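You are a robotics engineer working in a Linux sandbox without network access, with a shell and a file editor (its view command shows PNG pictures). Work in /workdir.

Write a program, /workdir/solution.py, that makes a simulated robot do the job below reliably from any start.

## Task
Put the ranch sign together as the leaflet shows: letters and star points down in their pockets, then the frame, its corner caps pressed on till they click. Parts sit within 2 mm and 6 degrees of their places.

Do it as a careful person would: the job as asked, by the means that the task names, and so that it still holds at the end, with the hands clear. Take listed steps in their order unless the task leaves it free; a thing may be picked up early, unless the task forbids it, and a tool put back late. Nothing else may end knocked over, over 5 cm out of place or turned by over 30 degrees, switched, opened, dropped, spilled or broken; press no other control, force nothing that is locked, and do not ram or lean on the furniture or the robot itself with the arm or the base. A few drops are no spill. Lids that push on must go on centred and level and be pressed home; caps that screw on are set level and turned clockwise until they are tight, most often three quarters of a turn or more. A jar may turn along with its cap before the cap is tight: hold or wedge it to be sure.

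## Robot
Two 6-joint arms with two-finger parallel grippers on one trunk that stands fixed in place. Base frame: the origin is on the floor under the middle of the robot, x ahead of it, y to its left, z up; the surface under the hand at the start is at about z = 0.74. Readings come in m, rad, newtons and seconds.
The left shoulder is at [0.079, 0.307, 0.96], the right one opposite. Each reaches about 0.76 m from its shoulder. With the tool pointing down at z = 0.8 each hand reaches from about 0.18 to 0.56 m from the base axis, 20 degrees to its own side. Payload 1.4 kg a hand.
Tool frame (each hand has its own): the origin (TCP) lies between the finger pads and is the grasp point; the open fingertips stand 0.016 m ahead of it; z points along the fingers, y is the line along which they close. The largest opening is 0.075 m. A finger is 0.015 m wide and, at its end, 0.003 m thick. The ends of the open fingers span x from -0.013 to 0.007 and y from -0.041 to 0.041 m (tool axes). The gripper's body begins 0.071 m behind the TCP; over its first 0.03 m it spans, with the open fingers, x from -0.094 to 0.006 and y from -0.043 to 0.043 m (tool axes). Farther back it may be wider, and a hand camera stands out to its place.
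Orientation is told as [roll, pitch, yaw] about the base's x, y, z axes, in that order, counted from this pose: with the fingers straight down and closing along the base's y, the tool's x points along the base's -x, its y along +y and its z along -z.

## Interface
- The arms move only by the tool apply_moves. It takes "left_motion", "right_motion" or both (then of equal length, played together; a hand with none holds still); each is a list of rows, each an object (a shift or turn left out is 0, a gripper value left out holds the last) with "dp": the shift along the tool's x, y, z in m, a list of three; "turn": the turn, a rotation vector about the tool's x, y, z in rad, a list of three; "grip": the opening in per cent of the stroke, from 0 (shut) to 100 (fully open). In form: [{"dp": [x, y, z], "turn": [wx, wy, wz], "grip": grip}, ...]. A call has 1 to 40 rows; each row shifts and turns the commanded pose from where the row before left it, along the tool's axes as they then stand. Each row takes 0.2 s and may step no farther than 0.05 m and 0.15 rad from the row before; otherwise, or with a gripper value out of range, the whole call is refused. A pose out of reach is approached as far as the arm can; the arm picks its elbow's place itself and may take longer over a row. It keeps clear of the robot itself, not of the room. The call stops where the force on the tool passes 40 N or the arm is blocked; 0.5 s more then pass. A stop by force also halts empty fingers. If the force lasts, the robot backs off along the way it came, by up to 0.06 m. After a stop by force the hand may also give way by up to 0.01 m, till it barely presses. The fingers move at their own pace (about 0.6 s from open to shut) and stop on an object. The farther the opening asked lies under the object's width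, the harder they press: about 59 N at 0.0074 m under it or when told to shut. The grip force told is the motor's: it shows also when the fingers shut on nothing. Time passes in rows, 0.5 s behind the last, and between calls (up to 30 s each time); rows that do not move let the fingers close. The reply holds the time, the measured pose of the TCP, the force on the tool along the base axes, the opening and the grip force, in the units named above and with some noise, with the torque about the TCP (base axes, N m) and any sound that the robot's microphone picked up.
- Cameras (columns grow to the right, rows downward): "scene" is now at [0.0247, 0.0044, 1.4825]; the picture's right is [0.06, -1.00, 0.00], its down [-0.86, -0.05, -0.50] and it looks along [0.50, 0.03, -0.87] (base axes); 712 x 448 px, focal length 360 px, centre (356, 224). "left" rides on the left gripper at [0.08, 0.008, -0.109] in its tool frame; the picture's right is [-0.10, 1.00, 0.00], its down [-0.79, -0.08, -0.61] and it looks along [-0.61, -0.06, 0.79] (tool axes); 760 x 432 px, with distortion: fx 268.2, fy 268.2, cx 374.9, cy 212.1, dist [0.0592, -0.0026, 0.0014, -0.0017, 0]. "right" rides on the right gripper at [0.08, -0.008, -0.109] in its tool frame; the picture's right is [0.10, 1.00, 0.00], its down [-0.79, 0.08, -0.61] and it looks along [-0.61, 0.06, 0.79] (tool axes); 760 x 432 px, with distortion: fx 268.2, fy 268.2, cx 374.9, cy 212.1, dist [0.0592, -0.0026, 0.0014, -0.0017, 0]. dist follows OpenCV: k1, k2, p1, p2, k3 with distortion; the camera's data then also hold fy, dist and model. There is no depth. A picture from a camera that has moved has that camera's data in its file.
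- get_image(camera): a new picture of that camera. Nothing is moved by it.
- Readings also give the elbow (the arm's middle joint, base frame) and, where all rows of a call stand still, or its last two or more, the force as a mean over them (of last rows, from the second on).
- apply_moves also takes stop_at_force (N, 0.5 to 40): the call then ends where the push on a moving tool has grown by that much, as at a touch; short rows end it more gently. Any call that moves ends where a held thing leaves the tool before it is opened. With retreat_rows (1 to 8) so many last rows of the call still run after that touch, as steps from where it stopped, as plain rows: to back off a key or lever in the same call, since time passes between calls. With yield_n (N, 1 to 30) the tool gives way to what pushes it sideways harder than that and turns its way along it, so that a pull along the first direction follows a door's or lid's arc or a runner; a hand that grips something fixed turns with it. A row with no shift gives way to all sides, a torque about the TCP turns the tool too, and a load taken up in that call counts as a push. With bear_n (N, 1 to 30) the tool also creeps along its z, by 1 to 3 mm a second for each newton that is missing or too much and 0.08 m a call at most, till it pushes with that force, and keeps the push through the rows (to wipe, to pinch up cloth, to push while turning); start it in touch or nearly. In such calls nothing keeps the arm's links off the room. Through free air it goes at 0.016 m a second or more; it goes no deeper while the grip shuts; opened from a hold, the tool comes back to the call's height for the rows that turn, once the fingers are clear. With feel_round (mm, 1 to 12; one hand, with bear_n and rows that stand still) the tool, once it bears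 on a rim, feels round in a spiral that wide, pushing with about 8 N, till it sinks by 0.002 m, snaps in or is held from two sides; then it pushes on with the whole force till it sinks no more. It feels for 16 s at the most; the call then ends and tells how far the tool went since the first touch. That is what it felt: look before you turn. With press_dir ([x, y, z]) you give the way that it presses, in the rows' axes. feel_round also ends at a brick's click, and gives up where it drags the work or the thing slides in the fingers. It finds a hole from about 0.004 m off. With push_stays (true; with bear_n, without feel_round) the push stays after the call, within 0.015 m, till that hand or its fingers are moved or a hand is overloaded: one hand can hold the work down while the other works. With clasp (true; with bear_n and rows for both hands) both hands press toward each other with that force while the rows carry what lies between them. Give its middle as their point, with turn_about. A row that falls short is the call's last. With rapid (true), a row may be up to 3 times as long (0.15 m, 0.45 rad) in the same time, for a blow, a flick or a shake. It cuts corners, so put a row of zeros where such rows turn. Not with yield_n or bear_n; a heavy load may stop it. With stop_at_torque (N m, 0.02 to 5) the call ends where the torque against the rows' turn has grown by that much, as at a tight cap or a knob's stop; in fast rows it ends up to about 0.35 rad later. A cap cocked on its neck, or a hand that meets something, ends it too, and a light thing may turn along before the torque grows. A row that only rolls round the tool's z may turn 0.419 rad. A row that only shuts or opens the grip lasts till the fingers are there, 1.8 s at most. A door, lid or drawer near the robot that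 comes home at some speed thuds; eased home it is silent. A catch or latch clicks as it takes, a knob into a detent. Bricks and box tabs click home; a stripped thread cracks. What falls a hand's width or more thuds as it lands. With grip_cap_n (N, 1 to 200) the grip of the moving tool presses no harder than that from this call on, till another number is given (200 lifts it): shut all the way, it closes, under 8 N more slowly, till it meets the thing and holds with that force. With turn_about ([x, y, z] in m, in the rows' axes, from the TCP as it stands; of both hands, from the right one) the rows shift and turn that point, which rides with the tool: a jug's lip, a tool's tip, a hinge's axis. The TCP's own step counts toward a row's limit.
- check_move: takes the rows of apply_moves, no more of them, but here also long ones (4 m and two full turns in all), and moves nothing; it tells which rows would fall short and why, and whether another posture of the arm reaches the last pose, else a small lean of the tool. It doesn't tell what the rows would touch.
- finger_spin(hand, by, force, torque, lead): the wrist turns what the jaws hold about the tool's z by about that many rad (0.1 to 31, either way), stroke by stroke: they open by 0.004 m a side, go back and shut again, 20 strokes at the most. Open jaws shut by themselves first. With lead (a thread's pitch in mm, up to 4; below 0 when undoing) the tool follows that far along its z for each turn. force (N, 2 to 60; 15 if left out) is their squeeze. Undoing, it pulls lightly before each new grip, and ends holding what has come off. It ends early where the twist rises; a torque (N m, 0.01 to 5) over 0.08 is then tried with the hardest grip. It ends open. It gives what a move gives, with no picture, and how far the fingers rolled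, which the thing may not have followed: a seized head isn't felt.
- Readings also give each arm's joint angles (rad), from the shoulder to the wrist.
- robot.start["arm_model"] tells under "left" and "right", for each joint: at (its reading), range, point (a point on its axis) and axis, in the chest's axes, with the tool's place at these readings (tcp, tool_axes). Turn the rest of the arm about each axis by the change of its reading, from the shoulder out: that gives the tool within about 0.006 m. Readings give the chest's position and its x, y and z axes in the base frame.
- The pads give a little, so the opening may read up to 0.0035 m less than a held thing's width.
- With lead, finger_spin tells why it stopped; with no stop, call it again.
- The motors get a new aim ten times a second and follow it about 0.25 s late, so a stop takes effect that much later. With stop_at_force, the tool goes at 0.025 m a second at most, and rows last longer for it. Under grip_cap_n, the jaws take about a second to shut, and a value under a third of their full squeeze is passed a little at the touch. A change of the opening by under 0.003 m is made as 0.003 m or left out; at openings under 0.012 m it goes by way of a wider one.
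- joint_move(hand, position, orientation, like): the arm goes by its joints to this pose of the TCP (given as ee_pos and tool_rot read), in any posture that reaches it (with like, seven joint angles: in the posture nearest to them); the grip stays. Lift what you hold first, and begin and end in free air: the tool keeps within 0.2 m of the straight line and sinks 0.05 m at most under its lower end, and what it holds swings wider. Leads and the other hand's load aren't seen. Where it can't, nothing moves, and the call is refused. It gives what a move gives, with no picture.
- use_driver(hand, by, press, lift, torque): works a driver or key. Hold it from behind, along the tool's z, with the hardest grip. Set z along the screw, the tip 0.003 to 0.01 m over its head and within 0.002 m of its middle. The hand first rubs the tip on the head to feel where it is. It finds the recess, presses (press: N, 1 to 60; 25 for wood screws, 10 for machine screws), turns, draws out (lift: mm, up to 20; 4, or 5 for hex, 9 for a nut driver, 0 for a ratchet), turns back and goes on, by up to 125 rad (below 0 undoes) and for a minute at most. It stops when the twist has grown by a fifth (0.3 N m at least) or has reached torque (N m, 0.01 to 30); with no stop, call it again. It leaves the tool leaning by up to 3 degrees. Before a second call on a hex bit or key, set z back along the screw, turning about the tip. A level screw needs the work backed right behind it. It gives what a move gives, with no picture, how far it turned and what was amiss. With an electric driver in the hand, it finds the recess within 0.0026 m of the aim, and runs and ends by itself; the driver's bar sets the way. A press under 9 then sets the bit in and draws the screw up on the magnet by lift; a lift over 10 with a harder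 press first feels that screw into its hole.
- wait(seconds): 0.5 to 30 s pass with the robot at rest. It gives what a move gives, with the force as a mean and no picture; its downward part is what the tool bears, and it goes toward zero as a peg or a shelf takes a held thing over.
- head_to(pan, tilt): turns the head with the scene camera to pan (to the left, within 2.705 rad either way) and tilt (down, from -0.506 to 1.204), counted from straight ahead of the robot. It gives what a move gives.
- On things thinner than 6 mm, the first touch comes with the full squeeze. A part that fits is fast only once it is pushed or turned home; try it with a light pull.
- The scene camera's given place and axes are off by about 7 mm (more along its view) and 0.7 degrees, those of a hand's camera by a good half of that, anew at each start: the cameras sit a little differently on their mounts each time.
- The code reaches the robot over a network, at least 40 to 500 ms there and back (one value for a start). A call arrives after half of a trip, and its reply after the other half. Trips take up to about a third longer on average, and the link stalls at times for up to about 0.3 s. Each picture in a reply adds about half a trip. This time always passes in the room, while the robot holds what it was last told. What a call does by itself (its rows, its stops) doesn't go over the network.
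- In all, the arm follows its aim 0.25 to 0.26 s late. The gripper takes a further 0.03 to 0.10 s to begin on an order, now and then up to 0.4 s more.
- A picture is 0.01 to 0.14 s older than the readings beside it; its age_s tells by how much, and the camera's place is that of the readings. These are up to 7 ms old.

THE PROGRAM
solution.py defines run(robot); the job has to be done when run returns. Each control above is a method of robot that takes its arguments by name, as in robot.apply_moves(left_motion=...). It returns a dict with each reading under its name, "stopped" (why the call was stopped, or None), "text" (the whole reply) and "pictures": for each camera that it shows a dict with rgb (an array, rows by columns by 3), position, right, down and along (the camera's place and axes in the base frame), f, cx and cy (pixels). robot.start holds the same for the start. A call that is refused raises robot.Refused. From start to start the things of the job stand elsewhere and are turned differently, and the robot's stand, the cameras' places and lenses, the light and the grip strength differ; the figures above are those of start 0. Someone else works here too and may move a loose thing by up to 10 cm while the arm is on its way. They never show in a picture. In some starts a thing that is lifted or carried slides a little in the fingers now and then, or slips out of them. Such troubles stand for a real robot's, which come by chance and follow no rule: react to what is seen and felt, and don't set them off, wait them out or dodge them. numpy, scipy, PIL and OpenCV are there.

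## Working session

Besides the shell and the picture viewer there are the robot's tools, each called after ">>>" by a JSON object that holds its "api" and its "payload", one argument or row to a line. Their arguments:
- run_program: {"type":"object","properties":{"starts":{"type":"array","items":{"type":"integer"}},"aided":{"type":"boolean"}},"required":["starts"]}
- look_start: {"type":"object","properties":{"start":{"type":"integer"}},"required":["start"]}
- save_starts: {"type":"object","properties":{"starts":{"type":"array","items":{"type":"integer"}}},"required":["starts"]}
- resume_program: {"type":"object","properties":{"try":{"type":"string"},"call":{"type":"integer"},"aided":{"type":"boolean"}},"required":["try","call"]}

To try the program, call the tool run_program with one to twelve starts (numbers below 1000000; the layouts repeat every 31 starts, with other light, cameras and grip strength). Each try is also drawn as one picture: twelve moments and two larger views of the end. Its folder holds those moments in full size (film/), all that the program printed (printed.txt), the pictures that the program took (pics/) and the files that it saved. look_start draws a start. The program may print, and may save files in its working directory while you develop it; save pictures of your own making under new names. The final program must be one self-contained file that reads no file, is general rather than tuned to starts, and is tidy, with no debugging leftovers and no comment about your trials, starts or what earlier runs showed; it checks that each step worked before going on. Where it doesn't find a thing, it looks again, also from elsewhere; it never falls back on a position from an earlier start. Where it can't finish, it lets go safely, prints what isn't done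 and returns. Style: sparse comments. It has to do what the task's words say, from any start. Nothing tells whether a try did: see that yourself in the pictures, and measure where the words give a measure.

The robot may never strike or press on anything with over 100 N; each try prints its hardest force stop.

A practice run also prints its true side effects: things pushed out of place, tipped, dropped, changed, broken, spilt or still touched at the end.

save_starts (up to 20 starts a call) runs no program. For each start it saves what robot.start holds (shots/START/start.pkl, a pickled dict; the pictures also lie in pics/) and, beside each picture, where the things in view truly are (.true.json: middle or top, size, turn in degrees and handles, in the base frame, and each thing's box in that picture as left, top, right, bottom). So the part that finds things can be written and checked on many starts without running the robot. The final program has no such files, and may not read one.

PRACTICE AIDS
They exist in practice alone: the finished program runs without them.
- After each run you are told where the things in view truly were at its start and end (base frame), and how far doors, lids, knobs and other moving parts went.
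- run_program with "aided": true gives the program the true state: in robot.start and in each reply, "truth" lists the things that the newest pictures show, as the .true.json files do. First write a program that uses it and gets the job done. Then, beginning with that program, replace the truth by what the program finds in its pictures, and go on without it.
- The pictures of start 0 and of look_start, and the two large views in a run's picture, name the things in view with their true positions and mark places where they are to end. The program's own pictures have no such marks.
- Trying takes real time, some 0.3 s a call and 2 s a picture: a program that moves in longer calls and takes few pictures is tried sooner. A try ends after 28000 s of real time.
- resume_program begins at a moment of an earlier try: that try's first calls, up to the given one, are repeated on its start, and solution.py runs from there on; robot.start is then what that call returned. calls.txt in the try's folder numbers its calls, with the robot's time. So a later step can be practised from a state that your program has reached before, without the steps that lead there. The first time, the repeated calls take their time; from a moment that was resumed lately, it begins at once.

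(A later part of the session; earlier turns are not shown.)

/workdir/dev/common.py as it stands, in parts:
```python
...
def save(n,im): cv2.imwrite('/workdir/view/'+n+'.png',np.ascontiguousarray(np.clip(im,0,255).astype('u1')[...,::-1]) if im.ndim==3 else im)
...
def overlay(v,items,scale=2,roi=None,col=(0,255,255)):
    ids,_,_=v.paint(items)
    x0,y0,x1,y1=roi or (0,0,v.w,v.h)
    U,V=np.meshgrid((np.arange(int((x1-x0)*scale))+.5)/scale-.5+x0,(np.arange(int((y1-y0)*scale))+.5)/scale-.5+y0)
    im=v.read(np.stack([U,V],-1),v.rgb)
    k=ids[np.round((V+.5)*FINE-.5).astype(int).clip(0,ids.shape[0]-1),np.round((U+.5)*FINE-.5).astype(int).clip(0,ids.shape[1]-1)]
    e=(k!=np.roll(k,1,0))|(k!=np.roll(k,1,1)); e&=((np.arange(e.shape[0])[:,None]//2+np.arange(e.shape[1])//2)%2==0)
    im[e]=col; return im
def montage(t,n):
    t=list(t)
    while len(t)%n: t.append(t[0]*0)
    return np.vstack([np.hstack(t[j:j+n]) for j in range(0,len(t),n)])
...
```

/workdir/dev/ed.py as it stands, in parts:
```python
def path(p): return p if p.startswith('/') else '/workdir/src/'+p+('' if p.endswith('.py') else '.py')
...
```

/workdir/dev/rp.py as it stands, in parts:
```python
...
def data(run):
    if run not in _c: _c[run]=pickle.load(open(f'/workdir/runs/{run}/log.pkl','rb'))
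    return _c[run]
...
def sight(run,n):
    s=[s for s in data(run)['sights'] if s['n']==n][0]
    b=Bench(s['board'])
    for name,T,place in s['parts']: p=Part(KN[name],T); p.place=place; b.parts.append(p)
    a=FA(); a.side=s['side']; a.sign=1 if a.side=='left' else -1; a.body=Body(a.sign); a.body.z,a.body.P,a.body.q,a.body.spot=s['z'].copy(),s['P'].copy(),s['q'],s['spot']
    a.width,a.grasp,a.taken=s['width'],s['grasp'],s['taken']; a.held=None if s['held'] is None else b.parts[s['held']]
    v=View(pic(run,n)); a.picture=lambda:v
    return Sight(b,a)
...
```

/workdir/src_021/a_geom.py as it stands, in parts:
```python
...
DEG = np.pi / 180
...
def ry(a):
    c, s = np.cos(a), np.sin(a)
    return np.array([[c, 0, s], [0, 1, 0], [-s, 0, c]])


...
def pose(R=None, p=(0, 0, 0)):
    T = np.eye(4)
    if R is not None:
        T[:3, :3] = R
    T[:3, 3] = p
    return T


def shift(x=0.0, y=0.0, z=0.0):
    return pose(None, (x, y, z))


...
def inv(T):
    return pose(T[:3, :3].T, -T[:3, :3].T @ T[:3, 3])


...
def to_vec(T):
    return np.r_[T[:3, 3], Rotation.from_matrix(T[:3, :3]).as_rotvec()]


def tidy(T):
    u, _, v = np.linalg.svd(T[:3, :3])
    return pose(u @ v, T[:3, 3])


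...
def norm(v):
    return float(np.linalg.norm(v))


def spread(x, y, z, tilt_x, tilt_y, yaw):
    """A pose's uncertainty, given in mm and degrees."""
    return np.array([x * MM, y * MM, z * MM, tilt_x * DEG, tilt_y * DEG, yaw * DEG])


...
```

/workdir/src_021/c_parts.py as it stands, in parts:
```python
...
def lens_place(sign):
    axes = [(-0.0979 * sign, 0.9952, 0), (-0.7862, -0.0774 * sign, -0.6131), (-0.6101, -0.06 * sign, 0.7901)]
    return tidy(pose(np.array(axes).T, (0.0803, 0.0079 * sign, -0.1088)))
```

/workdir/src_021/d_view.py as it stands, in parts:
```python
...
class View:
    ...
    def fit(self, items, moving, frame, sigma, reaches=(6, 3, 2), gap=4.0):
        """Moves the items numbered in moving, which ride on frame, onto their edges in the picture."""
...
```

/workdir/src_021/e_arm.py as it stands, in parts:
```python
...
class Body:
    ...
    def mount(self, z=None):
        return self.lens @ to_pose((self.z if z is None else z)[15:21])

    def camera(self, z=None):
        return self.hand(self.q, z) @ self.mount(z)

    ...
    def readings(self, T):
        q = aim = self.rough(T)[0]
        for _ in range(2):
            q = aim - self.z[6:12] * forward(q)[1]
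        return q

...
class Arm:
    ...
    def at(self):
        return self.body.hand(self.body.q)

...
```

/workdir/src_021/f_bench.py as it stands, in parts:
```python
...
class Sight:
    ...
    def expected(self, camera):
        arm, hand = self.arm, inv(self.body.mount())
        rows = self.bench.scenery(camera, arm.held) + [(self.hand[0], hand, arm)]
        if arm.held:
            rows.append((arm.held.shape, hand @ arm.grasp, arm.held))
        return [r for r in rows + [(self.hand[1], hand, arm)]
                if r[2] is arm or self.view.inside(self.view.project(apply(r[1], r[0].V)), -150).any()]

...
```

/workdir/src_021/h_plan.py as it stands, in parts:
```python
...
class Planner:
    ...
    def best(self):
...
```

```bash
cd /workdir/dev; grep -n "#275\|#322" ../runs/021_start69/out.txt | cut -c1-700; python q3.py 021_start69 right 258 286 | cut -c1-260
```

```text
72:588 star point right lean 46 to None #275 b0.00/0 p0.07/15 [0. 0. 0.] p0.05/12 [0. 0. 0.] 
92:683 star point right lean 41 to None #322 b0.00/0 p0.06/14 [0. 0. 0.] p0.06/12 [0. 0. 0.] 
260 apply 18 pos [ 0.677 -0.205  0.81 ] q [0.15 1.11 0.93 0.39 0.   0.04] dq [  4.  14.  20. -16.  -7.   3.] dp [ -5.   1. -14.] max [0.33 1.12 1.76 0.86 0.03 0.04] 0.028 
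262 apply 9 pos [ 0.721 -0.203  0.809] q [ 0.08  1.31  0.61  0.42  0.34 -0.31] dq [ -4.   4. -16.   0.   2. -10.] dp [ 3. -2.  4.] max [0.15 1.32 0.91 0.46 0.34 0.32] 0.007 
263 joint 0 pos [ 0.725 -0.202  0.821] q [ 0.08  1.3   0.58  0.43  0.34 -0.31] dq [ 0. -8.  2. -5. -2. -5.] dp [ 2. -0.  5.] max   
265 apply 5 pos [ 0.731 -0.206  0.778] q [ 0.08  1.4   0.57  0.34  0.34 -0.31] dq [ -6.  30. -50.  22.   4.  -9.] dp [ 2. -4. -3.] max [0.07 1.43 0.56 0.4  0.35 0.32] 0.005 
267 apply 7 pos [ 0.715 -0.208  0.756] q [ 0.07  1.43  0.56  0.4   0.37 -0.33] dq [  -1.   64. -130.   38.  -15.   -4.] dp [11. -3.  3.] max [0.07 1.49 0.43 0.44 0.35 0.33] 0.002 ['stops so far: 1, the hardest at 40 N', 'stopped in row 7 (right hand): the forc
268 apply 21 pos [ 0.33  -0.404  1.102] q [-0.39 -0.44  1.86  0.89  0.05 -0.  ] dq [ 44. -12.  65. -31. -49.  37.] dp [  0.   7. -17.] max [0.35 1.4  1.92 0.86 0.35 0.33] 0.002 ['stops so far: 1, the hardest at 40 N']
269 joint 0 pos [ 0.339 -0.402  1.107] q [-0.37 -0.4   1.81  0.91  0.03  0.  ] dq [ 4.  6. 23. 11. -6.  2.] dp [ -3.   2. -12.] max   ['stops so far: 1, the hardest at 40 N']
272 apply 18 pos [ 0.676 -0.206  0.807] q [ 0.15  1.11  0.94  0.39 -0.    0.04] dq [  4.  14.  15. -15.  -5.   1.] dp [ -3.   1. -12.] max [0.32 1.12 1.73 0.86 0.03 0.04] 0.028 ['stops so far: 1, the hardest at 40 N']
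274 apply 9 pos [ 0.727 -0.203  0.818] q [ 0.08  1.32  0.56  0.43  0.34 -0.31] dq [ -5.   6.   5.   2.   9. -11.] dp [-2. -2. -6.] max [0.15 1.33 0.91 0.46 0.35 0.32] 0.006 ['stops so far: 1, the hardest at 40 N']
276 apply 19 pos [ 0.336 -0.402  1.103] q [-0.37 -0.39  1.81  0.93  0.02  0.01] dq [-4. -7. 31. -2. -3.  7.] dp [ -4.   0. -10.] max [0.37 1.33 1.84 0.92 0.34 0.3 ] 0.005 ['stops so far: 1, the hardest at 40 N']
277 joint 0 pos [ 0.335 -0.4    1.096] q [-0.36 -0.39  1.83  0.92  0.02  0.01] dq [ 1.  1.  4. -4.  0. -0.] dp [ 0.  0. -1.] max   ['stops so far: 1, the hardest at 40 N']
280 apply 18 pos [ 0.675 -0.207  0.806] q [ 0.15  1.1   0.96  0.37 -0.01  0.04] dq [ 4. 22. -6.  4. -2. -0.] dp [ -3.   2. -11.] max [0.32 1.12 1.75 0.87 0.01 0.04] 0.029 ['stops so far: 1, the hardest at 40 N']
282 apply 9 pos [ 0.722 -0.204  0.815] q [ 0.08  1.29  0.63  0.4   0.34 -0.32] dq [ -4.  24. -37.  15.   9.  -3.] dp [ 2. -1. -3.] max [0.15 1.31 0.94 0.45 0.35 0.32] 0.007 ['stops so far: 1, the hardest at 40 N']
283 joint 0 pos [ 0.726 -0.203  0.827] q [ 0.08  1.29  0.58  0.43  0.34 -0.32] dq [ 0.  6. -5.  2.  2.  1.] dp [-0.  0. -2.] max   ['stops so far: 1, the hardest at 40 N']
285 apply 6 pos [ 0.732 -0.205  0.781] q [ 0.08  1.4   0.56  0.34  0.33 -0.31] dq [ -6.  30. -35.  11.  -1.   3.] dp [ 1. -4. -7.] max [0.08 1.43 0.59 0.4  0.33 0.31] 0.005 ['stops so far: 1, the hardest at 40 N']
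```

```bash
cd /workdir/dev; sed -n 64,95p ../runs/021_start69/out.txt | cut -c1-420; python rp.py "[('021_start69',[264,273,275,284])]" "n=2,scale=.85,board=False"
```

```text
560 EXAMINE star point [ 0.723 -0.196] #261 b0.78/172 d1.8 r [(0.83, 0), (0.82, 0), (0.81, 0), (0.41, 4)] is 0 TRUTH z0.751 tilt 0
565 star point right lean 46 to None (resync [15.5 2.7 8. -0.6 1.3 0.8] )
#264 b0.38/120 d0.0 p0.77/198 [ 6.4 -0.5 -0.2] #266 p0.76/163 [1.5 1.5 0.3] miss [-0.9 0.6 2.3] STOP stopped in row 7 (right hand): the force on the tool passed its limit at 40 N (the readings are from after the stop); the commanded pose is now the me

TROUBLE stopped in row 7 (right hand): the force on the tool passed its limit at 40 N (the readings are from after the
(resync [-1.6 -4.2 -7. -0.1 -2.8 0.5] )
look [0.524 0.105] 18 2 True [('star point', 0.92, True)]
582 EXAMINE star point [ 0.723 -0.196] #273 b0.77/172 d1.1 r [(0.83, 0), (0.82, 0), (0.42, 4), (0.3, 5)] is 0 TRUTH z0.751 tilt 0
588 star point right lean 46 to None #275 b0.00/0 p0.07/15 [0. 0. 0.] p0.05/12 [0. 0. 0.] 
TROUBLE the part isn't where it was
(resync [-5.9 -0.8 -5.4 0.2 -1. -0. ] )
look [0.524 0.105] 18 2 True [('star point', 0.92, True)]
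600 EXAMINE star point [ 0.723 -0.196] #281 b0.77/167 d1.0 r [(0.83, 0), (0.83, 0), (0.43, 4), (0.33, 4)] is 0 TRUTH z0.751 tilt 0
605 star point right lean 46 to None (resync [10.6 0.9 4. -0.1 0.7 0.2] )
#284 b0.36/113 d0.0 p0.73/188 [ 5.3 0.6 -0.4] #286 p0.82/175 [1.9 1.1 0.5] miss [-2. 0.5 3.1] STOP stopped in row 6 (right hand): the force on the tool passed its limit at 40 N (the readings are from after the stop); the commanded pose is now the me

TROUBLE stopped in row 6 (right hand): the force on the tool passed its limit at 40 N (the readings are from after the
(resync [-2.5 -1. -9.8 -0.7 -3. 0.3] )
look [0.524 0.105] 18 2 True [('star point', 0.92, True)]
623 EXAMINE star point [ 0.723 -0.196] #293 b0.79/168 d0.7 r [(0.84, 0), (0.81, 0), (0.45, 4), (0.32, 3)] is 0 TRUTH z0.751 tilt 0
628 DRAG star point right 47 [ 0.726 -0.192] [ 1.05 23.5 17.5 ] #295 b0.00/0 p0.64/170 [-0.7 -3. 0.6] #297 p0.60/186 [ 0.5 -0.8 -0.3] over [ 1.566 1.459 12.633] on [-0.094 0.739 -3.549] #299 off [-43.508 -23.722 -0.6 ]
#301 look [0.524 0.105] 18 2 True [('star point', 0.92, True)]
652 EXAMINE star point [ 0.689 -0.22 ] #307 b0.87/228 d1.9 r [(0.82, 0), (0.81, 0), (0.81, 0), (0.38, 4)] is 0 TRUTH z0.751 tilt 0
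657 star point right lean 46 to None (resync [12.9 3.8 6.6 -0.6 1.1 0.6] )
#310 b0.53/333 d1.3 p0.70/187 [ 0.9 -3.2 -0.6] #312 p0.55/111 [-0.1 -0.7 0.1] miss [ 2.1 -2.3 1.4] miss [-6.3 2.7 -5.1] miss [4.8 2.2 2. ] miss [-3.2 0.1 -4.7] 
TROUBLE the fingers don't get down round the part
look [0.524 0.105] 18 2 True [('star point', 0.92, True)]
678 EXAMINE star point [ 0.691 -0.222] #320 b0.86/216 d1.9 r [(0.83, 0), (0.82, 0), (0.82, 0), (0.33, 4)] is 0 TRUTH z0.751 tilt 0
683 star point right lean 41 to None #322 b0.00/0 p0.06/14 [0. 0. 0.] p0.06/12 [0. 0. 0.] 
TROUBLE the part isn't where it was
look [0.524 0.105] 18 2 True [('star point', 0.92, True)]
694 EXAMINE star point [ 0.691 -0.222] #327 b0.87/221 d1.5 r [(0.77, 0), (0.76, 0), (0.76, 0), (0.33, 4)] is 0 TRUTH z0.751 tilt 0
```

View /workdir/view/a.png

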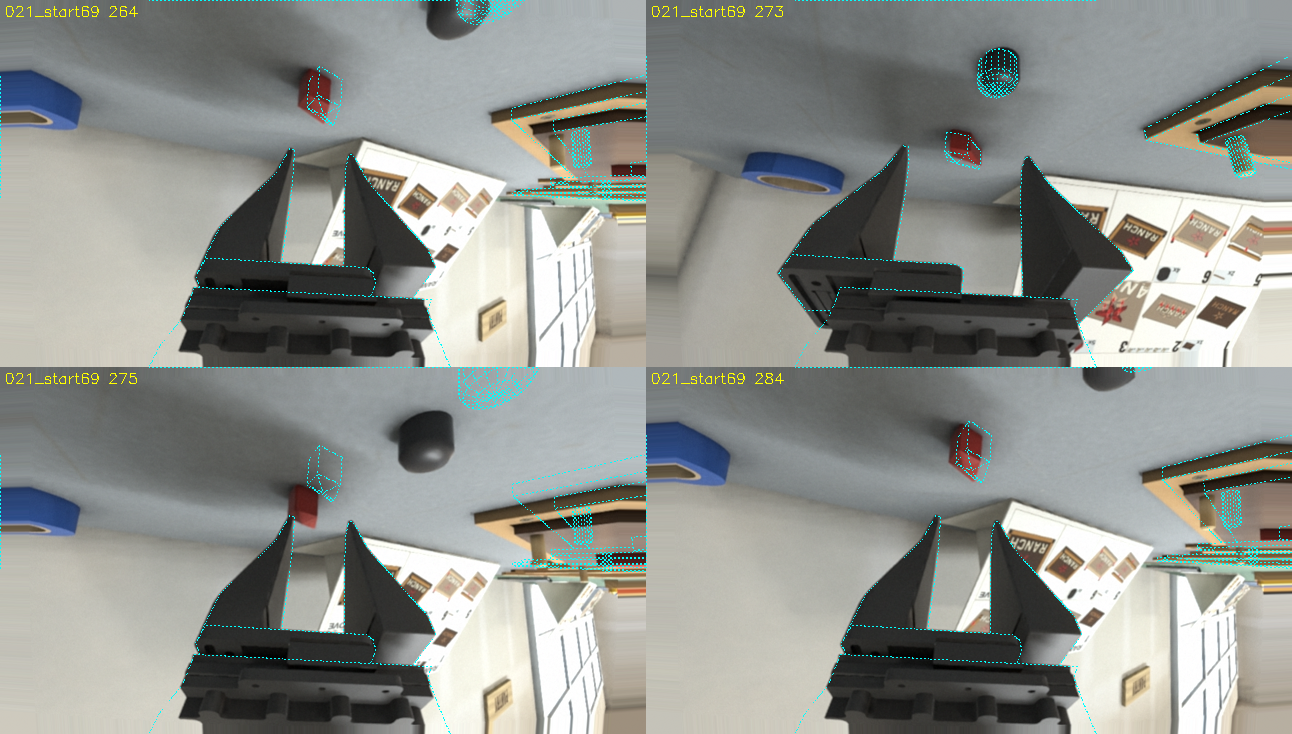

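```bash
cd /workdir/dev; cat > q12.py <<'E'
from rp import *
import os
for run in [os.path.basename(p) for p in sorted(glob.glob('../runs/'+sys.argv[1]))]:
    D=data(run); L=D['log']
    for s in D['sights']:
        n=s['n']; side=s['side']; p=L[n-1]['reply']['pictures'][side]; sg=1 if side=='left' else -1
        told=tidy(pose(np.array([p["right"], p["down"], p["along"]]).T, p["position"]))@inv(lens_place(sg))
        j=max(i for i in range(n) if side+'_ee_pos' in L[i]['reply']); r=L[j]['reply']
        d=(told[:3,3]-r[side+'_ee_pos'])*1e3
        if norm(d)>4 or n in eval(sys.argv[2]): print(run[9:],n,n-1-j,L[j]['name'],d.round(1),'age',p.get('age_s'),s['q'].round(2),s['by'])
E
python q12.py '021_start69' '[264,275,284,322]'; python q12.py '021_*' '[]' | wc -l;  python q12.py '021_*' '[]' | head -50
```

```text
69 264 1 joint_move [-0.  -0.7  0.2] age 0.044 [ 0.08  1.3   0.58  0.43  0.34 -0.31] find
69 275 1 apply_moves [-2.4 -1.2 -3.6] age 0.031 [ 0.08  1.32  0.58  0.43  0.34 -0.31] find
69 284 1 joint_move [-0.4  0.3  0.3] age 0.04 [ 0.08  1.29  0.59  0.43  0.34 -0.32] find
69 322 1 apply_moves [ 0.6 -0.5  1. ] age 0.023 [ 0.02  1.29  0.53  0.67  0.47 -0.6 ] find
1
69 275 1 apply_moves [-2.4 -1.2 -3.6] age 0.031 [ 0.08  1.32  0.58  0.43  0.34 -0.31] find
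```

```bash
cd /workdir/dev; python - <<'E'
from rp import *
L=data('021_start69')['log']
for n in (260,262,263,265,272,274,282,283,309,319,321):
    r=L[n-1]['reply']; print(n,L[n-1]['name'],r['clock'],r['right_joint angles'],r['right_elbow'],r['right_ee_pos'],r['right_contact_force'],r['right_wrist_torque'], r['right_gripper_width'])
S={s['n']:s for s in data('021_start69')['sights']}
for n in (261,264,266,273,275,281,284,310,320,322): 
    s=S[n]; print(n,(s['z']*1e3).round(1))
E
python rp.py "[('021_start69',[310,322])]" "n=2,scale=.85,board=False"
```

```text
260 apply_moves 564.8 [0.15, 1.105, 0.0, 0.934, 0.394, 1.573, 0.038] [0.313, -0.2617, 1.0782] [0.6774, -0.205, 0.8097] [-0.8, -0.1, 0.7] [-0.01, 0.0, 0.01] 0.0744
262 apply_moves 570.1 [0.082, 1.307, 0.0, 0.611, 0.414, 1.229, -0.309] [0.3339, -0.2779, 1.029] [0.7213, -0.2028, 0.8087] [-8.9, -1.1, -0.4] [0.02, -0.05, -0.07] 0.0344
263 joint_move 571.0 [0.082, 1.304, 0.0, 0.581, 0.433, 1.23, -0.307] [0.334, -0.2768, 1.03] [0.7246, -0.2021, 0.8209] [-1.5, 1.6, -0.2] [0.02, -0.04, 0.01] 0.0344
265 apply_moves 573.0 [0.077, 1.401, 0.0, 0.562, 0.34, 1.23, -0.312] [0.3391, -0.2791, 1.0039] [0.7311, -0.2057, 0.7775] [-8.2, 0.2, 1.7] [0.03, -0.02, -0.03] 0.0344
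272 apply_moves 587.5 [0.15, 1.105, 0.0, 0.946, 0.387, 1.574, 0.038] [0.313, -0.262, 1.0781] [0.6757, -0.2058, 0.8068] [0.9, -1.1, 1.5] [-0.02, 0.02, 0.01] 0.0744
274 apply_moves 592.8 [0.082, 1.321, 0.0, 0.562, 0.431, 1.232, -0.309] [0.3349, -0.2779, 1.0251] [0.7269, -0.2027, 0.8176] [-6.2, -0.4, 0.0] [-0.04, -0.02, -0.02] 0.0344
282 apply_moves 610.1 [0.08, 1.292, 0.0, 0.625, 0.405, 1.232, -0.316] [0.3329, -0.2782, 1.0329] [0.7224, -0.2043, 0.8147] [-7.5, -0.4, 0.0] [0.0, -0.07, 0.0] 0.0344
283 joint_move 611.0 [0.082, 1.292, 0.0, 0.585, 0.429, 1.232, -0.314] [0.3329, -0.2782, 1.0329] [0.7263, -0.203, 0.8271] [-5.2, -0.9, -0.3] [0.02, -0.03, -0.03] 0.0344
309 joint_move 663.8 [0.005, 1.22, 0.0, 0.705, 0.524, 1.014, -0.621] [0.3281, -0.299, 1.0509] [0.6969, -0.2311, 0.8229] [3.3, 0.2, -1.1] [0.0, -0.03, 0.01] 0.0296
319 apply_moves 682.7 [0.113, 0.937, 0.0, 1.279, 0.222, 1.576, 0.04] [0.2911, -0.274, 1.1161] [0.6423, -0.2328, 0.805] [-0.5, -0.6, 1.6] [0.01, -0.02, 0.0] 0.0751
321 apply_moves 688.6 [0.021, 1.285, 0.0, 0.539, 0.67, 1.098, -0.6] [0.3329, -0.294, 1.035] [0.6959, -0.2335, 0.8231] [-7.9, 0.5, 0.1] [0.01, -0.05, -0.03] 0.0352
261 [ -2.6   0.1   8.5  66.9   6.5 -41.9   0.    0.8   1.4   0.7   5.2   8.4   9.1   6.    1.3  -1.    0.7  -0.   -3.2   1.4  -2.7  -0.   -0.   -0.    0.    0.   -0.    1.3   3.4  65.1]
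264 [ -1.2  -1.5  11.2  66.3   6.4 -40.8   0.    0.7   1.3   0.3   5.6   8.4   9.8   5.8   1.2  -1.    0.7   0.   -3.2   1.3  -2.7  -0.4   0.3  -0.1  -0.6   0.2  -0.6   0.9   4.4  65.7]
266 [ -1.3  -1.3  11.3  66.4   6.4 -40.8   0.    0.7   1.3   0.4   5.4   8.4   9.8   5.8   1.2  -1.    0.7   0.1  -3.2   1.3  -2.7  -0.4   0.3  -0.2  -0.6   0.2  -0.4   6.4  -0.5  -2.8]
273 [ -1.6   0.3  12.2  65.9   6.6 -41.2   0.    0.5   1.3   0.    5.6   8.5   9.7   5.9   1.2  -1.    0.7   0.1  -3.    1.3  -2.7  -0.    0.   -0.    0.    0.   -0.    7.9   1.1   3.3]
275 [ -0.9  -0.6  13.4  65.7   6.6 -40.8   0.    0.5   1.3  -0.1   5.8   8.5  10.    5.8   1.2  -1.    0.7   0.1  -3.    1.2  -2.8  -0.2   0.2  -0.   -0.3   0.2  -1.1   7.9   1.4   3.7]
281 [ -0.9  -0.6  13.4  65.7   6.6 -40.8   0.    0.5   1.3  -0.1   5.8   8.5  10.    5.8   1.2  -1.    0.7   0.1  -3.    1.2  -2.8  -0.    0.   -0.   -0.    0.   -0.    0.    0.    0. ]
284 [ -0.4  -1.1  14.1  65.7   6.5 -40.5   0.    0.5   1.3  -0.3   5.9   8.5  10.3   5.6   1.1  -1.    0.7   0.2  -2.9   1.1  -2.8  -0.3   0.1   0.1   0.2   0.4  -0.6   0.    0.    0. ]
310 [  0.2   0.6  14.4  65.6   6.3 -40.4   0.    0.3   1.3  -1.5   6.3   8.3  10.4   5.4   1.2  -1.    0.8   0.2  -2.6   1.   -2.8  -0.3  -0.    0.1   0.8  -0.6   0.2  -0.1  -3.4   4.9]
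320 [ -0.2   0.8  14.5  65.7   6.7 -41.1   0.    0.2   1.4  -1.5   4.4   8.2  10.3   5.6   1.   -0.9   0.8   0.3  -2.3   1.1  -2.9  -0.    0.   -0.   -0.   -0.   -0.    0.7  -3.9  -8.5]
322 [  0.3   1.5  13.2  66.6   6.5 -40.6   0.    0.2   1.3  -1.9   4.2   8.2  10.4   5.3   1.   -0.9   0.8   0.3  -2.4   1.   -3.   -0.3  -0.    0.1   0.8  -0.5   0.3   0.8  -3.8  -8.3]
```

View /workdir/view/a.png

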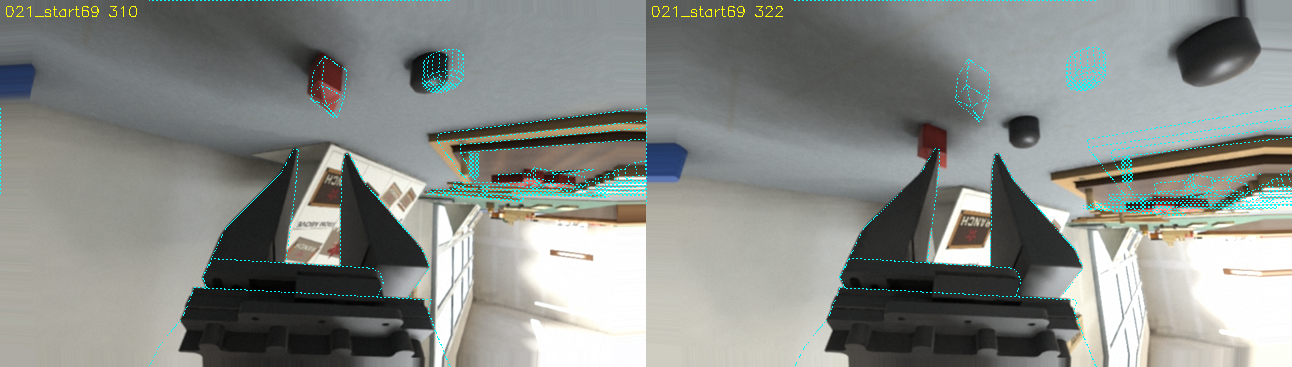

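```bash
cd /workdir/dev; python - <<'E'
from rp import *
from scipy.optimize import least_squares
L=data('021_start69')['log']
for n in (264,275,284,310,322):
    S=sight('021_start69',n); r=L[n-1]['reply']
    print(n,{k:v for k,v in r.items() if k not in('truth','pictures','text')}, r['text'][:300])
    T=r['truth']; print([(t['name'],t['centre'],t.get('box')) for t in T][:8])
print(T[0]); print(L[320]['reply']['text']); print(L[320]['args'])
E
```

```text
264 {'stopped': None, 'taken': ''} taken
[('wooden r letter', [0.48, 0.203, 0.762], None), ('wooden a letter', [0.48, 0.152, 0.762], None), ('wooden n letter', [0.48, 0.101, 0.762], None), ('wooden c letter', [0.48, 0.05, 0.762], None), ('wooden h letter', [0.48, -0.001, 0.762], None), ('star point', [0.733, -0.199, 0.751], None), ('star point', [0.573, 0.128, 0.764], None), ('star point', [0.541, 0.118, 0.764], None)]
275 {'stopped': None, 'taken': ''} taken
[('wooden r letter', [0.48, 0.203, 0.762], None), ('wooden a letter', [0.48, 0.152, 0.762], None), ('wooden n letter', [0.48, 0.101, 0.762], None), ('wooden c letter', [0.48, 0.05, 0.762], None), ('wooden h letter', [0.48, -0.001, 0.762], None), ('star point', [0.733, -0.199, 0.751], None), ('star point', [0.573, 0.128, 0.764], None), ('star point', [0.541, 0.118, 0.764], None)]
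284 {'stopped': None, 'taken': ''} taken
[('wooden r letter', [0.48, 0.203, 0.762], None), ('wooden a letter', [0.48, 0.152, 0.762], None), ('wooden n letter', [0.48, 0.101, 0.762], None), ('wooden c letter', [0.48, 0.05, 0.762], None), ('wooden h letter', [0.48, -0.001, 0.762], None), ('star point', [0.733, -0.199, 0.751], None), ('star point', [0.573, 0.128, 0.764], None), ('star point', [0.541, 0.118, 0.764], None)]
310 {'stopped': None, 'taken': ''} taken
[('wooden r letter', [0.48, 0.203, 0.762], None), ('wooden a letter', [0.48, 0.152, 0.762], None), ('wooden n letter', [0.48, 0.101, 0.762], None), ('wooden c letter', [0.48, 0.05, 0.762], None), ('wooden h letter', [0.48, -0.001, 0.762], None), ('star point', [0.699, -0.225, 0.751], None), ('star point', [0.573, 0.128, 0.764], None), ('star point', [0.541, 0.118, 0.764], None)]
322 {'stopped': None, 'taken': ''} taken
[('wooden r letter', [0.48, 0.203, 0.762], None), ('wooden a letter', [0.48, 0.152, 0.762], None), ('wooden n letter', [0.48, 0.101, 0.762], None), ('wooden c letter', [0.48, 0.05, 0.762], None), ('wooden h letter', [0.48, -0.001, 0.762], None), ('star point', [0.701, -0.226, 0.751], None), ('star point', [0.573, 0.128, 0.764], None), ('star point', [0.541, 0.118, 0.764], None)]
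{'name': 'wooden r letter', 'centre': [0.48, 0.203, 0.762], 'size': [0.04, 0.052, 0.018], 'yaw': -90.0, 'tilt': 0, 'foot_top_z': [0.753, 0.771]}
clock: 688.6
left_ee_pos: [0.2847, 0.4893, 1.0836]
left_tool_rot: [0.002, -0.728, 0.702]
left_contact_force: [0.0, 0.9, -0.2]
left_wrist_torque: [0.02, -0.06, 0.0]
left_gripper_width: 0.0244
left_grip_force: 0.0
left_joint angles: [-0.698, -0.353, 0.0, 1.822, 0.942, 1.573, 0.002]
left_elbow: [0.0059, 0.254, 1.2081]
right_ee_pos: [0.6959, -0.2335, 0.8231]
right_tool_rot: [-0.058, -0.78, 0.806]
right_contact_force: [-7.9, 0.5, 0.1]
right_wrist_torque: [0.01, -0.05, -0.03]
right_gripper_width: 0.0352
right_grip_force: 0.1
right_joint angles: [0.021, 1.285, 0.0, 0.539, 0.67, 1.098, -0.6]
right_elbow: [0.3329, -0.294, 1.035]
right joints allow a turn about the tool's z of: [0.175, -1.396]
chest position: [0.0, -0.0002, 0.9601]
chest axes: [[1.0, 0.0, 0.0], [0.0, 1.0, 0.0], [0.0, 0.0, 1.0]]
head pan, tilt: [0.0, 0.949]
stops so far: 2, the hardest at 40 N
{'right_motion': [{'dp': [-0.0306, -0.0057, -0.0266], 'turn': [0.0059, -0.0434, 0.0142], 'grip': 46.400000000000006}, {'dp': [-0.0048, 0.0002, -0.0059], 'turn': [0.0, -0.0001, 0.0]}, {'dp': [0.0096, 0.0005, 0.0211], 'turn': [-0.0711, 0.0472, -0.0915]}, {'dp': [-0.0081, -0.0015, 0.0067], 'turn': [-0.0607, 0.002, -0.081]}, {'dp': [-0.0067, -0.0026, 0.0056], 'turn': [-0.0606, -0.0044, -0.0804]}, {'dp': [-0.0054, -0.0031, 0.0048], 'turn': [-0.0597, -0.0108, -0.0798]}, {'dp': [-0.0039, -0.0032, 0.0038], 'turn': [-0.0583, -0.0172, -0.0793]}, {'dp': [-0.0024, -0.003, 0.003], 'turn': [-0.0561, -0.0233, -0.0789]}, {'dp': [-0.0008, -0.0015, 0.0014], 'turn': [-0.0346, -0.019, -0.0511]}, {'dp': [-0.0003, -0.0009, 0.0007], 'turn': [-0.0186, -0.0102, -0.0275]}, {'dp': [-0.0011, -0.0011, 0.0007], 'turn':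 [0.0062, -0.0089, -0.0056]}, {'dp': [0.0, -0.0, -0.0], 'turn': [0.0, -0.0, -0.0]}]}
```

```bash
cd /workdir/dev; python - <<'E'
from rp import *
out=[]
for n in (275,322):
    S=sight('021_start69',n); cam=S.body.camera(); B=S.bench.board; best=[]
    for dx in (-.08,-.06,-.04,-.02,0):
      for dy in (-.02,0,.02):
        for dz in (-.02,0,.02):
            c=shift(dx,dy,dz)@cam; fr=inv(c)@B
            f=S.fit([True]+[p for p in S.bench.parts],fr,spread(10,10,10,1,1,1),(20,8,3,2),4.0,c)
            best.append((f.share*f.count,f.share,f.count,B@inv(f.T)))
    best.sort(key=lambda r:-r[0])
    for b in best[:3]: print(n,round(b[1],2),b[2],((b[3]-cam)[:3,3]*1e3).round(1),(to_vec(b[3]@inv(cam))[3:]/DEG).round(1))
    out.append(overlay(S.view,[r[:2] for r in S.expected(best[0][3])],.85,None))
save('a',montage(out,2))
E
```

```text
275 0.61 466 [-21.2  -0.5 -12.6] [-0.5  1.9  0.2]
275 0.61 463 [-21.2  -0.5 -12.6] [-0.5  1.9  0.2]
275 0.56 429 [-20.7  -2.2 -12.2] [-0.5  2.1  0.3]
322 0.71 939 [-30.7  -0.7 -24. ] [-0.2  5.3  0.1]
322 0.7 939 [-30.8  -1.2 -23.9] [-0.2  5.3  0.1]
322 0.34 413 [-20.1  11.2 -27.8] [-0.   4.9 -0.5]
```

View /workdir/view/a.png

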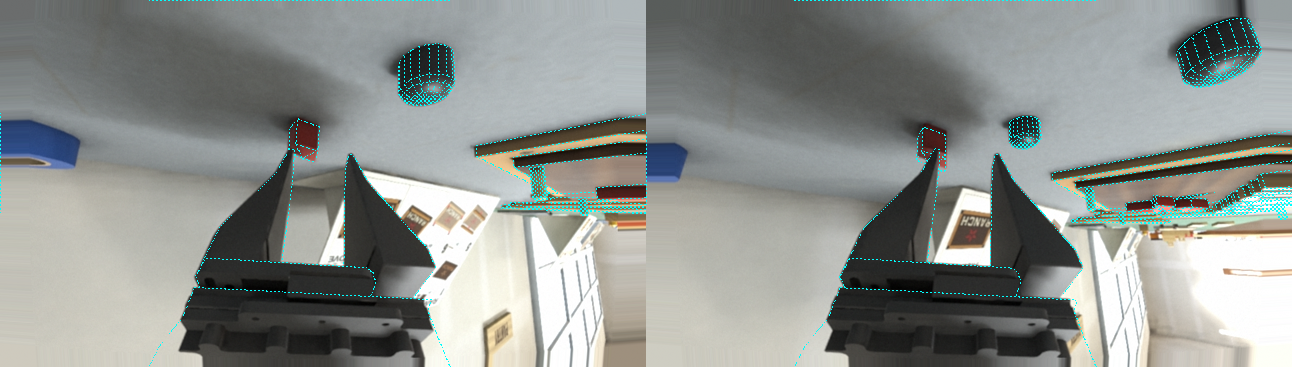

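```bash
cd /workdir/dev; python - <<'E'
from rp import *
for n,d in ((275,(-.02,0,-.01)),(322,(-.03,0,-.02))):
    S=sight('021_start69',n); cam=S.body.camera(); B=S.bench.board; best=[]
    for a in (0,2,4,6):
        c=shift(*d)@shift(*cam[:3,3])@pose(ry(a*DEG))@shift(*-cam[:3,3])@cam; fr=inv(c)@B
        f=S.fit([True]+[p for p in S.bench.parts],fr,spread(10,10,10,1,1,1),(20,8,3,2),4.0,c)
        best.append((f.share*f.count,f.share,f.count,B@inv(f.T)))
    b=max(best,key=lambda r:r[0]); H=b[3]@inv(S.body.mount())
    print(n,b[1],H[:3,3],S.arm.at[:3,3],S.body.readings(H).round(3),S.body.q.round(3),(S.body.readings(H)-S.body.q).round(3))
L=data('021_start69')['log']
for n in (264,275,284,322):
    p=L[n-1]['reply']['pictures']['right']; print(n,p)
E
ls ../runs/021_start69/pics | sed -n 1,5p; cat ../runs/021_start69/calls.txt | sed -n '272,277p;319,324p' | cut -c1-200
```

```text
275 0.6449468085106383 [ 0.6953 -0.2003  0.7764] [ 0.7169 -0.2006  0.7947] [ 0.083  1.238  0.788  0.344  0.339 -0.312] [ 0.08   1.318  0.576  0.43   0.341 -0.31 ] [ 0.004 -0.08   0.213 -0.086 -0.001 -0.002]
322 0.7210884353741497 [ 0.6551 -0.2288  0.7763] [ 0.6893 -0.229   0.8088] [ 0.021  1.196  0.813  0.577  0.474 -0.602] [ 0.019  1.286  0.533  0.673  0.475 -0.602] [ 0.002 -0.09   0.279 -0.096 -0.001 -0.001]
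264 {'position': array([ 0.6126, -0.2786,  0.829 ]), 'right': array([-0.5629,  0.8226, -0.0801]), 'down': array([-0.0148,  0.0868,  0.9961]), 'along': array([ 0.8264,  0.562 , -0.0367]), 'f': 268.2, 'cx': 374.9, 'cy': 212.1, 'fy': 268.2, 'dist': array([ 0.0592, -0.0026,  0.0014, -0.0017,  0.    ]), 'model': 'radial', 'age_s': 0.044}
275 {'position': array([ 0.6125, -0.2796,  0.8227]), 'right': array([-0.5622,  0.8232, -0.08  ]), 'down': array([-0.0098,  0.09  ,  0.9959]), 'along': array([ 0.8269,  0.5607, -0.0426]), 'f': 268.2, 'cx': 374.9, 'cy': 212.1, 'fy': 268.2, 'dist': array([ 0.0592, -0.0026,  0.0014, -0.0017,  0.    ]), 'model': 'radial', 'age_s': 0.031}
284 {'position': array([ 0.6141, -0.2789,  0.8342]), 'right': array([-0.565 ,  0.8199, -0.0924]), 'down': array([-0.0288,  0.0924,  0.9953]), 'along': array([ 0.8246,  0.565 , -0.0286]), 'f': 268.2, 'cx': 374.9, 'cy': 212.1, 'fy': 268.2, 'dist': array([ 0.0592, -0.0026,  0.0014, -0.0017,  0.    ]), 'model': 'radial', 'age_s': 0.04}
322 {'position': array([ 0.6051, -0.3317,  0.845 ]), 'right': array([-0.7374,  0.6664, -0.1106]), 'down': array([0.0081, 0.1724, 0.985 ]), 'along': array([ 0.6754,  0.7255, -0.1327]), 'f': 268.2, 'cx': 374.9, 'cy': 212.1, 'fy': 268.2, 'dist': array([ 0.0592, -0.0026,  0.0014, -0.0017,  0.    ]), 'model': 'radial', 'age_s': 0.023}
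000_left.json
000_left.png
000_right.json
000_right.png
000_scene.json
272 587.5 s apply_moves
273 587.7 s get_image
274 592.8 s apply_moves
275 593.0 s get_image
276 597.8 s apply_moves
277 598.6 s joint_move
319 682.7 s apply_moves
320 682.9 s get_image
321 688.6 s apply_moves
322 688.8 s get_image
323 693.3 s apply_moves
324 694.5 s head_to
```

```bash
cd /workdir/dev; python - <<'E'
import re,glob,numpy as np
seqs=[]
for f in sorted(glob.glob('../runs/021_*/out.txt')):
    for l in open(f):
        m=re.findall(r'miss \[([^\]]*)\]',l)
        if m: seqs.append([np.array(x.split(),float) for x in m])
print(len(seqs),np.bincount([len(s) for s in seqs]))
F=np.array([s[0] for s in seqs]); print('first mean',F.mean(0),'sd',F.std(0),np.percentile(np.linalg.norm(F,axis=1),[50,75,90,95]))
P=np.array([(s[0],s[1]) for s in seqs if len(s)>1])
print('second sd',P[:,1].std(0),'mean',P[:,1].mean(0),'slope',(P[:,0]*P[:,1]).sum(0)/(P[:,0]**2).sum(0), np.percentile(np.linalg.norm(P[:,1],axis=1),[50,75,90,95]))
for s in seqs:
    if len(s)>2: print([x.tolist() for x in s])
E
```

```text
151 [  0 100  29  16   6]
first mean [-0.0384106  -0.28476821 -0.3986755 ] sd [1.62830351 1.33707937 1.41701985] [1.90262976 2.93171994 3.82883794 4.39089835]
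second sd [2.36430751 1.40029107 2.77958173] mean [ 0.01568627  0.36078431 -0.13137255] slope [-0.20033193 -0.31071977 -0.14301324] [2.78208555 3.54877087 4.84252001 7.58779909]
[[-1.8, -2.3, -2.5], [-2.2, 2.0, -7.0], [-2.3, -1.3, -6.6], [-0.2, -0.0, 0.4]]
[[-1.7, -1.7, -1.7], [2.4, 1.7, -1.3], [0.4, -0.4, 1.5]]
[[2.1, -3.1, 2.3], [8.3, -1.8, 10.9], [-0.3, -1.0, -1.1]]
[[1.9, 1.3, -4.1], [-1.5, 0.2, -4.6], [0.7, 0.3, 4.0], [-1.2, 0.7, -2.6]]
[[1.8, -1.1, -2.2], [-3.4, 1.7, -0.6], [-0.1, -0.2, 0.3]]
[[-5.7, 1.6, -4.4], [3.0, -0.4, 2.0], [-1.1, -0.1, -1.0]]
[[1.5, -0.7, -1.8], [0.8, -2.2, 2.5], [-0.8, 1.4, -6.0], [1.0, -1.0, 7.8]]
[[2.1, -2.3, 1.4], [-6.3, 2.7, -5.1], [4.8, 2.2, 2.0], [-3.2, 0.1, -4.7]]
[[3.0, 3.4, -0.5], [-3.1, 1.1, -4.2], [-0.8, -0.9, -3.9], [-1.0, 1.1, -3.5]]
[[5.1, 2.8, 0.6], [-3.5, -1.5, -2.8], [-1.8, -0.1, -2.9], [-2.1, -0.6, -2.8]]
[[2.1, 0.5, 3.8], [1.4, 1.3, -2.3], [-2.5, -0.7, -0.8]]
[[2.9, 1.5, -2.0], [1.0, -2.0, 1.9], [0.4, 1.7, -1.3]]
[[-1.7, -2.1, -0.2], [-2.1, 2.0, -0.9], [2.5, -1.2, 1.2]]
[[3.2, 0.1, -1.2], [-0.6, 2.4, -1.9], [0.8, -1.0, -0.8]]
[[-1.4, -1.2, 2.1], [-0.1, 0.7, -3.0], [-2.1, -0.4, -1.0]]
[[-1.9, -0.4, -1.6], [1.9, 1.8, 1.7], [-0.8, -1.0, -0.8]]
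[[1.0, -1.2, 4.1], [0.7, 1.5, -4.0], [-2.5, 1.1, 0.3]]
[[-2.9, -1.6, -1.2], [2.9, 0.9, 1.5], [-0.3, 0.1, -0.1]]
[[-2.1, -1.5, -1.0], [-2.5, 2.1, -2.8], [1.9, -1.6, 0.2]]
[[-2.3, -1.8, -2.6], [-3.2, -2.9, -1.5], [1.8, -0.0, 0.9]]
[[0.0, 2.9, 0.4], [-2.2, -2.4, -1.2], [2.6, 1.1, 0.9]]
[[-2.9, 2.2, -1.6], [4.1, -1.9, 1.7], [-0.5, 0.4, 1.2]]
```

```bash
cd /workdir/dev; grep -n "rail" ../runs/021_start90/out.txt | grep -v inspected | cut -c1-330 | head -30; grep -n "#31[5-9]\|#32[0-9]" ../runs/021_start90/out.txt | cut -c1-400; python rp.py "[('021_start90',[317,319])]" "n=2,scale=.85,board=False,raw=True"
```

```text
44:377 short rail left lean 0 to 1 #175 b0.76/1023 d1.2 p0.97/426 [ 2.8 1.5 -0.3] #177 p0.75/306 [0.2 0.5 0. ] miss [-0.7 -2.2 0.3] w-0.4 w-0.8 
47:412 short rail left lean 28 to 0 #190 b0.78/934 d1.6 p1.00/425 [ 3.7 2.9 -1.4] #192 p0.75/348 [ 0.1 -0. -0.1] miss [-1.5 0.2 -0.9] w-0.4 w-0.8 
56:470 long rail left lean 0 to 1 #218 b0.78/693 d1.9 p0.99/347 [ 0.3 3.5 -0.2] #220 p0.67/213 [-0.1 0.3 -0. ] miss [ 0.1 -1.7 -0.7] w-0.1 w-0.6 
63:look [0.433 0.001] 18 3 True [('long rail', 0.81, True)]
64:575 EXAMINE long rail [ 0.253 -0.024] #261 b0.56/581 d1.6 r [(0.83, 0)] is 0 TRUTH z0.748 tilt 0
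65:582 long rail right lean 0 to 1 #264 b0.73/1337 d0.3 p0.72/250 [-2.1 -3.9 -0.1] #266 p0.43/174 [ 0. -0.2 -0.1] miss [ 0.6 -0.4 1.1] w-0.1 w-0.6 
72:look [0.433 0.001] 18 3 True [('long rail', 0.78, True)]
73:705 EXAMINE long rail [ 0.253 -0.009] #308 b0.57/597 d1.5 r [(0.89, 0)] is 0 TRUTH z0.748 tilt 0
74:712 long rail right lean 10 to 1 #311 b0.73/1363 d0.3 p0.67/301 [-1.6 -3.6 -0.1] #313 p0.51/178 [-0.1 -0.2 -0.1] miss [-0.9 1.9 0.6] w-0.1 w-0.6 
77:763 long rail left lean 10 to 0 #329 b0.00/0 p0.97/419 [-2.7 2.5 0.4] #331 p0.80/332 [0. 1.1 0.2] miss [-2.3 -1.8 -2.6] miss [-3.2 -2.9 -1.5] miss [ 1.8 -0. 0.9] w-0.1 w-0.6 
84:LOOSE long rail TRUTH z0.780 tilt 5
85:821 EXAMINE long rail [0.329 0.001] #354 b0.65/1041 d1.7 r [(0.98, 0)] is 0 TRUTH z0.780 tilt 5
86:824 long rail right lean 10 to 1 #357 b0.59/1252 d1.7 p0.75/499 [4.6 9.7 1. ] #359 p0.53/146 [ 0.4 -0.1 0.1] miss [-1.5 0.9 0.3] w-0.1 w-0.4 
75:  try 0 #317 b0.67/1082 d1.4 h0.50|0.52 [ 0.8 0.3 -0.3 -0.1 0.5 0.4] (-6.7 1.1 0.4) (3.7 0.4 -10.6) (4.3 0.6 -8.4) (5.1 -0.1 -13.6) end [ 5.2 0.7 5.4 0.3 -1. 0.3] (-1.1 1.0 -8.9) (-0.6 0.7 -13.3) end [-0.6 0.4 3.4 0.3 -0.1 -0.1] HOME
76:#326 b0.55/1168 d0.4 s0.68/233 rise -1.8   LEFT True TRUTH z0.780 tilt 5
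77:763 long rail left lean 10 to 0 #329 b0.00/0 p0.97/419 [-2.7 2.5 0.4] #331 p0.80/332 [0. 1.1 0.2] miss [-2.3 -1.8 -2.6] miss [-3.2 -2.9 -1.5] miss [ 1.8 -0. 0.9] w-0.1 w-0.6 Traceback (most recent call last):
  File "/workdir/dev/rp.py", line 27, in <module>
    S=sight(run,n)
  File "/workdir/dev/rp.py", line 15, in sight
    s=[s for s in data(run)['sights'] if s['n']==n][0]
      ~~~~~~~~~~~~~~~~~~~~~~~~~~~~~~~~~~~~~~~~~~~~~^^^
IndexError: list index out of range
```

View /workdir/view/a.png

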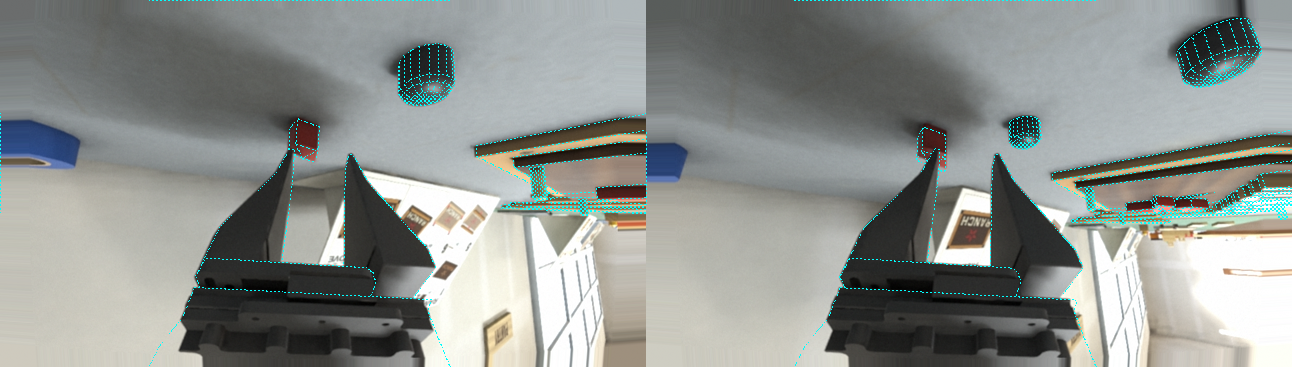

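```bash
cd /workdir/dev; sed -n 56,72p ../runs/021_start90/out.txt | cut -c1-420; python rp.py "[('021_start90',[264,311,313,317])]" "n=2,scale=.85,board=True"
```

```text
470 long rail left lean 0 to 1 #218 b0.78/693 d1.9 p0.99/347 [ 0.3 3.5 -0.2] #220 p0.67/213 [-0.1 0.3 -0. ] miss [ 0.1 -1.7 -0.7] w-0.1 w-0.6 
  try 0 #224 b0.66/1121 d1.5 h0.74 [ 0.3 0.3 -1. -0.2 0.1 -0.2] (-8.0 -0.3 -0.1) (-5.0 -0.9 0.3) (-7.7 -1.5 0.4) (-5.9 -1.5 0.8) (-7.2 -2.0 0.2) (-4.7 -2.6 0.6) (-2.8 -1.7 2.3) FAIL
  try 0 #234 b0.68/1176 d2.3 h0.75 [-0.1 0.2 -0.8 -0.2 0.7 -0.1] (-6.3 -1.8 -0.7) (-5.2 -1.8 -0.3) (-6.8 -0.8 -0.7) (-2.7 0.8 -0.1) (-7.0 -3.2 -0.1) (-5.5 -3.6 -0.0) (-1.9 0.1 3.5) FAIL
  try 0 #244 b0.66/1130 d1.5 h0.78 [-0.3 0.1 -0.6 -0.3 1.2 -0.1] (-5.7 -1.2 -0.8) (-4.6 -0.5 -0.5) (-6.7 -0.1 -0.6) (-3.3 -0.2 -0.0) (-6.6 -4.5 -0.2) (-3.4 -3.3 0.3) (-2.9 -0.4 3.7) FAIL

TROUBLE the part doesn't go in
#253 b0.61/913 d1.8 h0.82 [-0.5 0.1 0.2 -0.1 1.6 -0.1] down [ 3.1 0.9 0.9 0.2 -0.5 0.2]
look [0.433 0.001] 18 3 True [('long rail', 0.81, True)]
575 EXAMINE long rail [ 0.253 -0.024] #261 b0.56/581 d1.6 r [(0.83, 0)] is 0 TRUTH z0.748 tilt 0
582 long rail right lean 0 to 1 #264 b0.73/1337 d0.3 p0.72/250 [-2.1 -3.9 -0.1] #266 p0.43/174 [ 0. -0.2 -0.1] miss [ 0.6 -0.4 1.1] w-0.1 w-0.6 
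  try 0 #270 b0.74/1250 d1.2 h0.56|0.51 [ 0.8 0.2 -0.3 -0.5 0. 0.5] (-6.2 2.1 -0.2) (-0.6 0.1 0.3) (-7.5 5.1 -0.1) (4.7 2.2 -10.9) (4.8 0.4 -8.4) (4.9 -0.6 -13.9) end [ 5. -0.8 5.2 -0. -1. -0.1] (-0.5 0.3 -8.8) (0.6 -0.1 -13.9) end [ 0.7 0.1 3.5 0. -0.4 0.1] FAIL
  try 0 #281 b0.69/1155 d0.6 h0.50|0.50 [ 0.1 0.2 -0.2 -0.2 -4.4 -0. ] (-5.3 1.3 -0.0) (-1.3 -0.3 -0.2) (-7.5 4.6 -0.2) (-0.6 2.5 0.2) (-8.1 1.8 -0.0) (-0.8 -2.1 -0.3) (-2.9 2.1 3.4) FAIL
  try 0 #291 b0.68/1274 d0.4 h0.48|0.47 [-0.9 0.3 -0. -0.2 -3.7 0. ] (-6.0 1.6 -0.1) (-3.0 1.7 -0.2) (-7.3 4.5 -0.4) (-3.2 1.9 -0.2) (-8.6 0.9 -0.3) (-0.9 -2.2 -0.1) (-3.9 2.2 2.4) FAIL

TROUBLE the part doesn't go in
#300 b0.67/1194 d1.0 h0.26|0.28 [ 1.2 0.3 1.4 -0. -1.7 -0.6] down [-4.2 3. -3.7 0.3 1. 0.3]
look [0.433 0.001] 18 3 True [('long rail', 0.78, True)]
```

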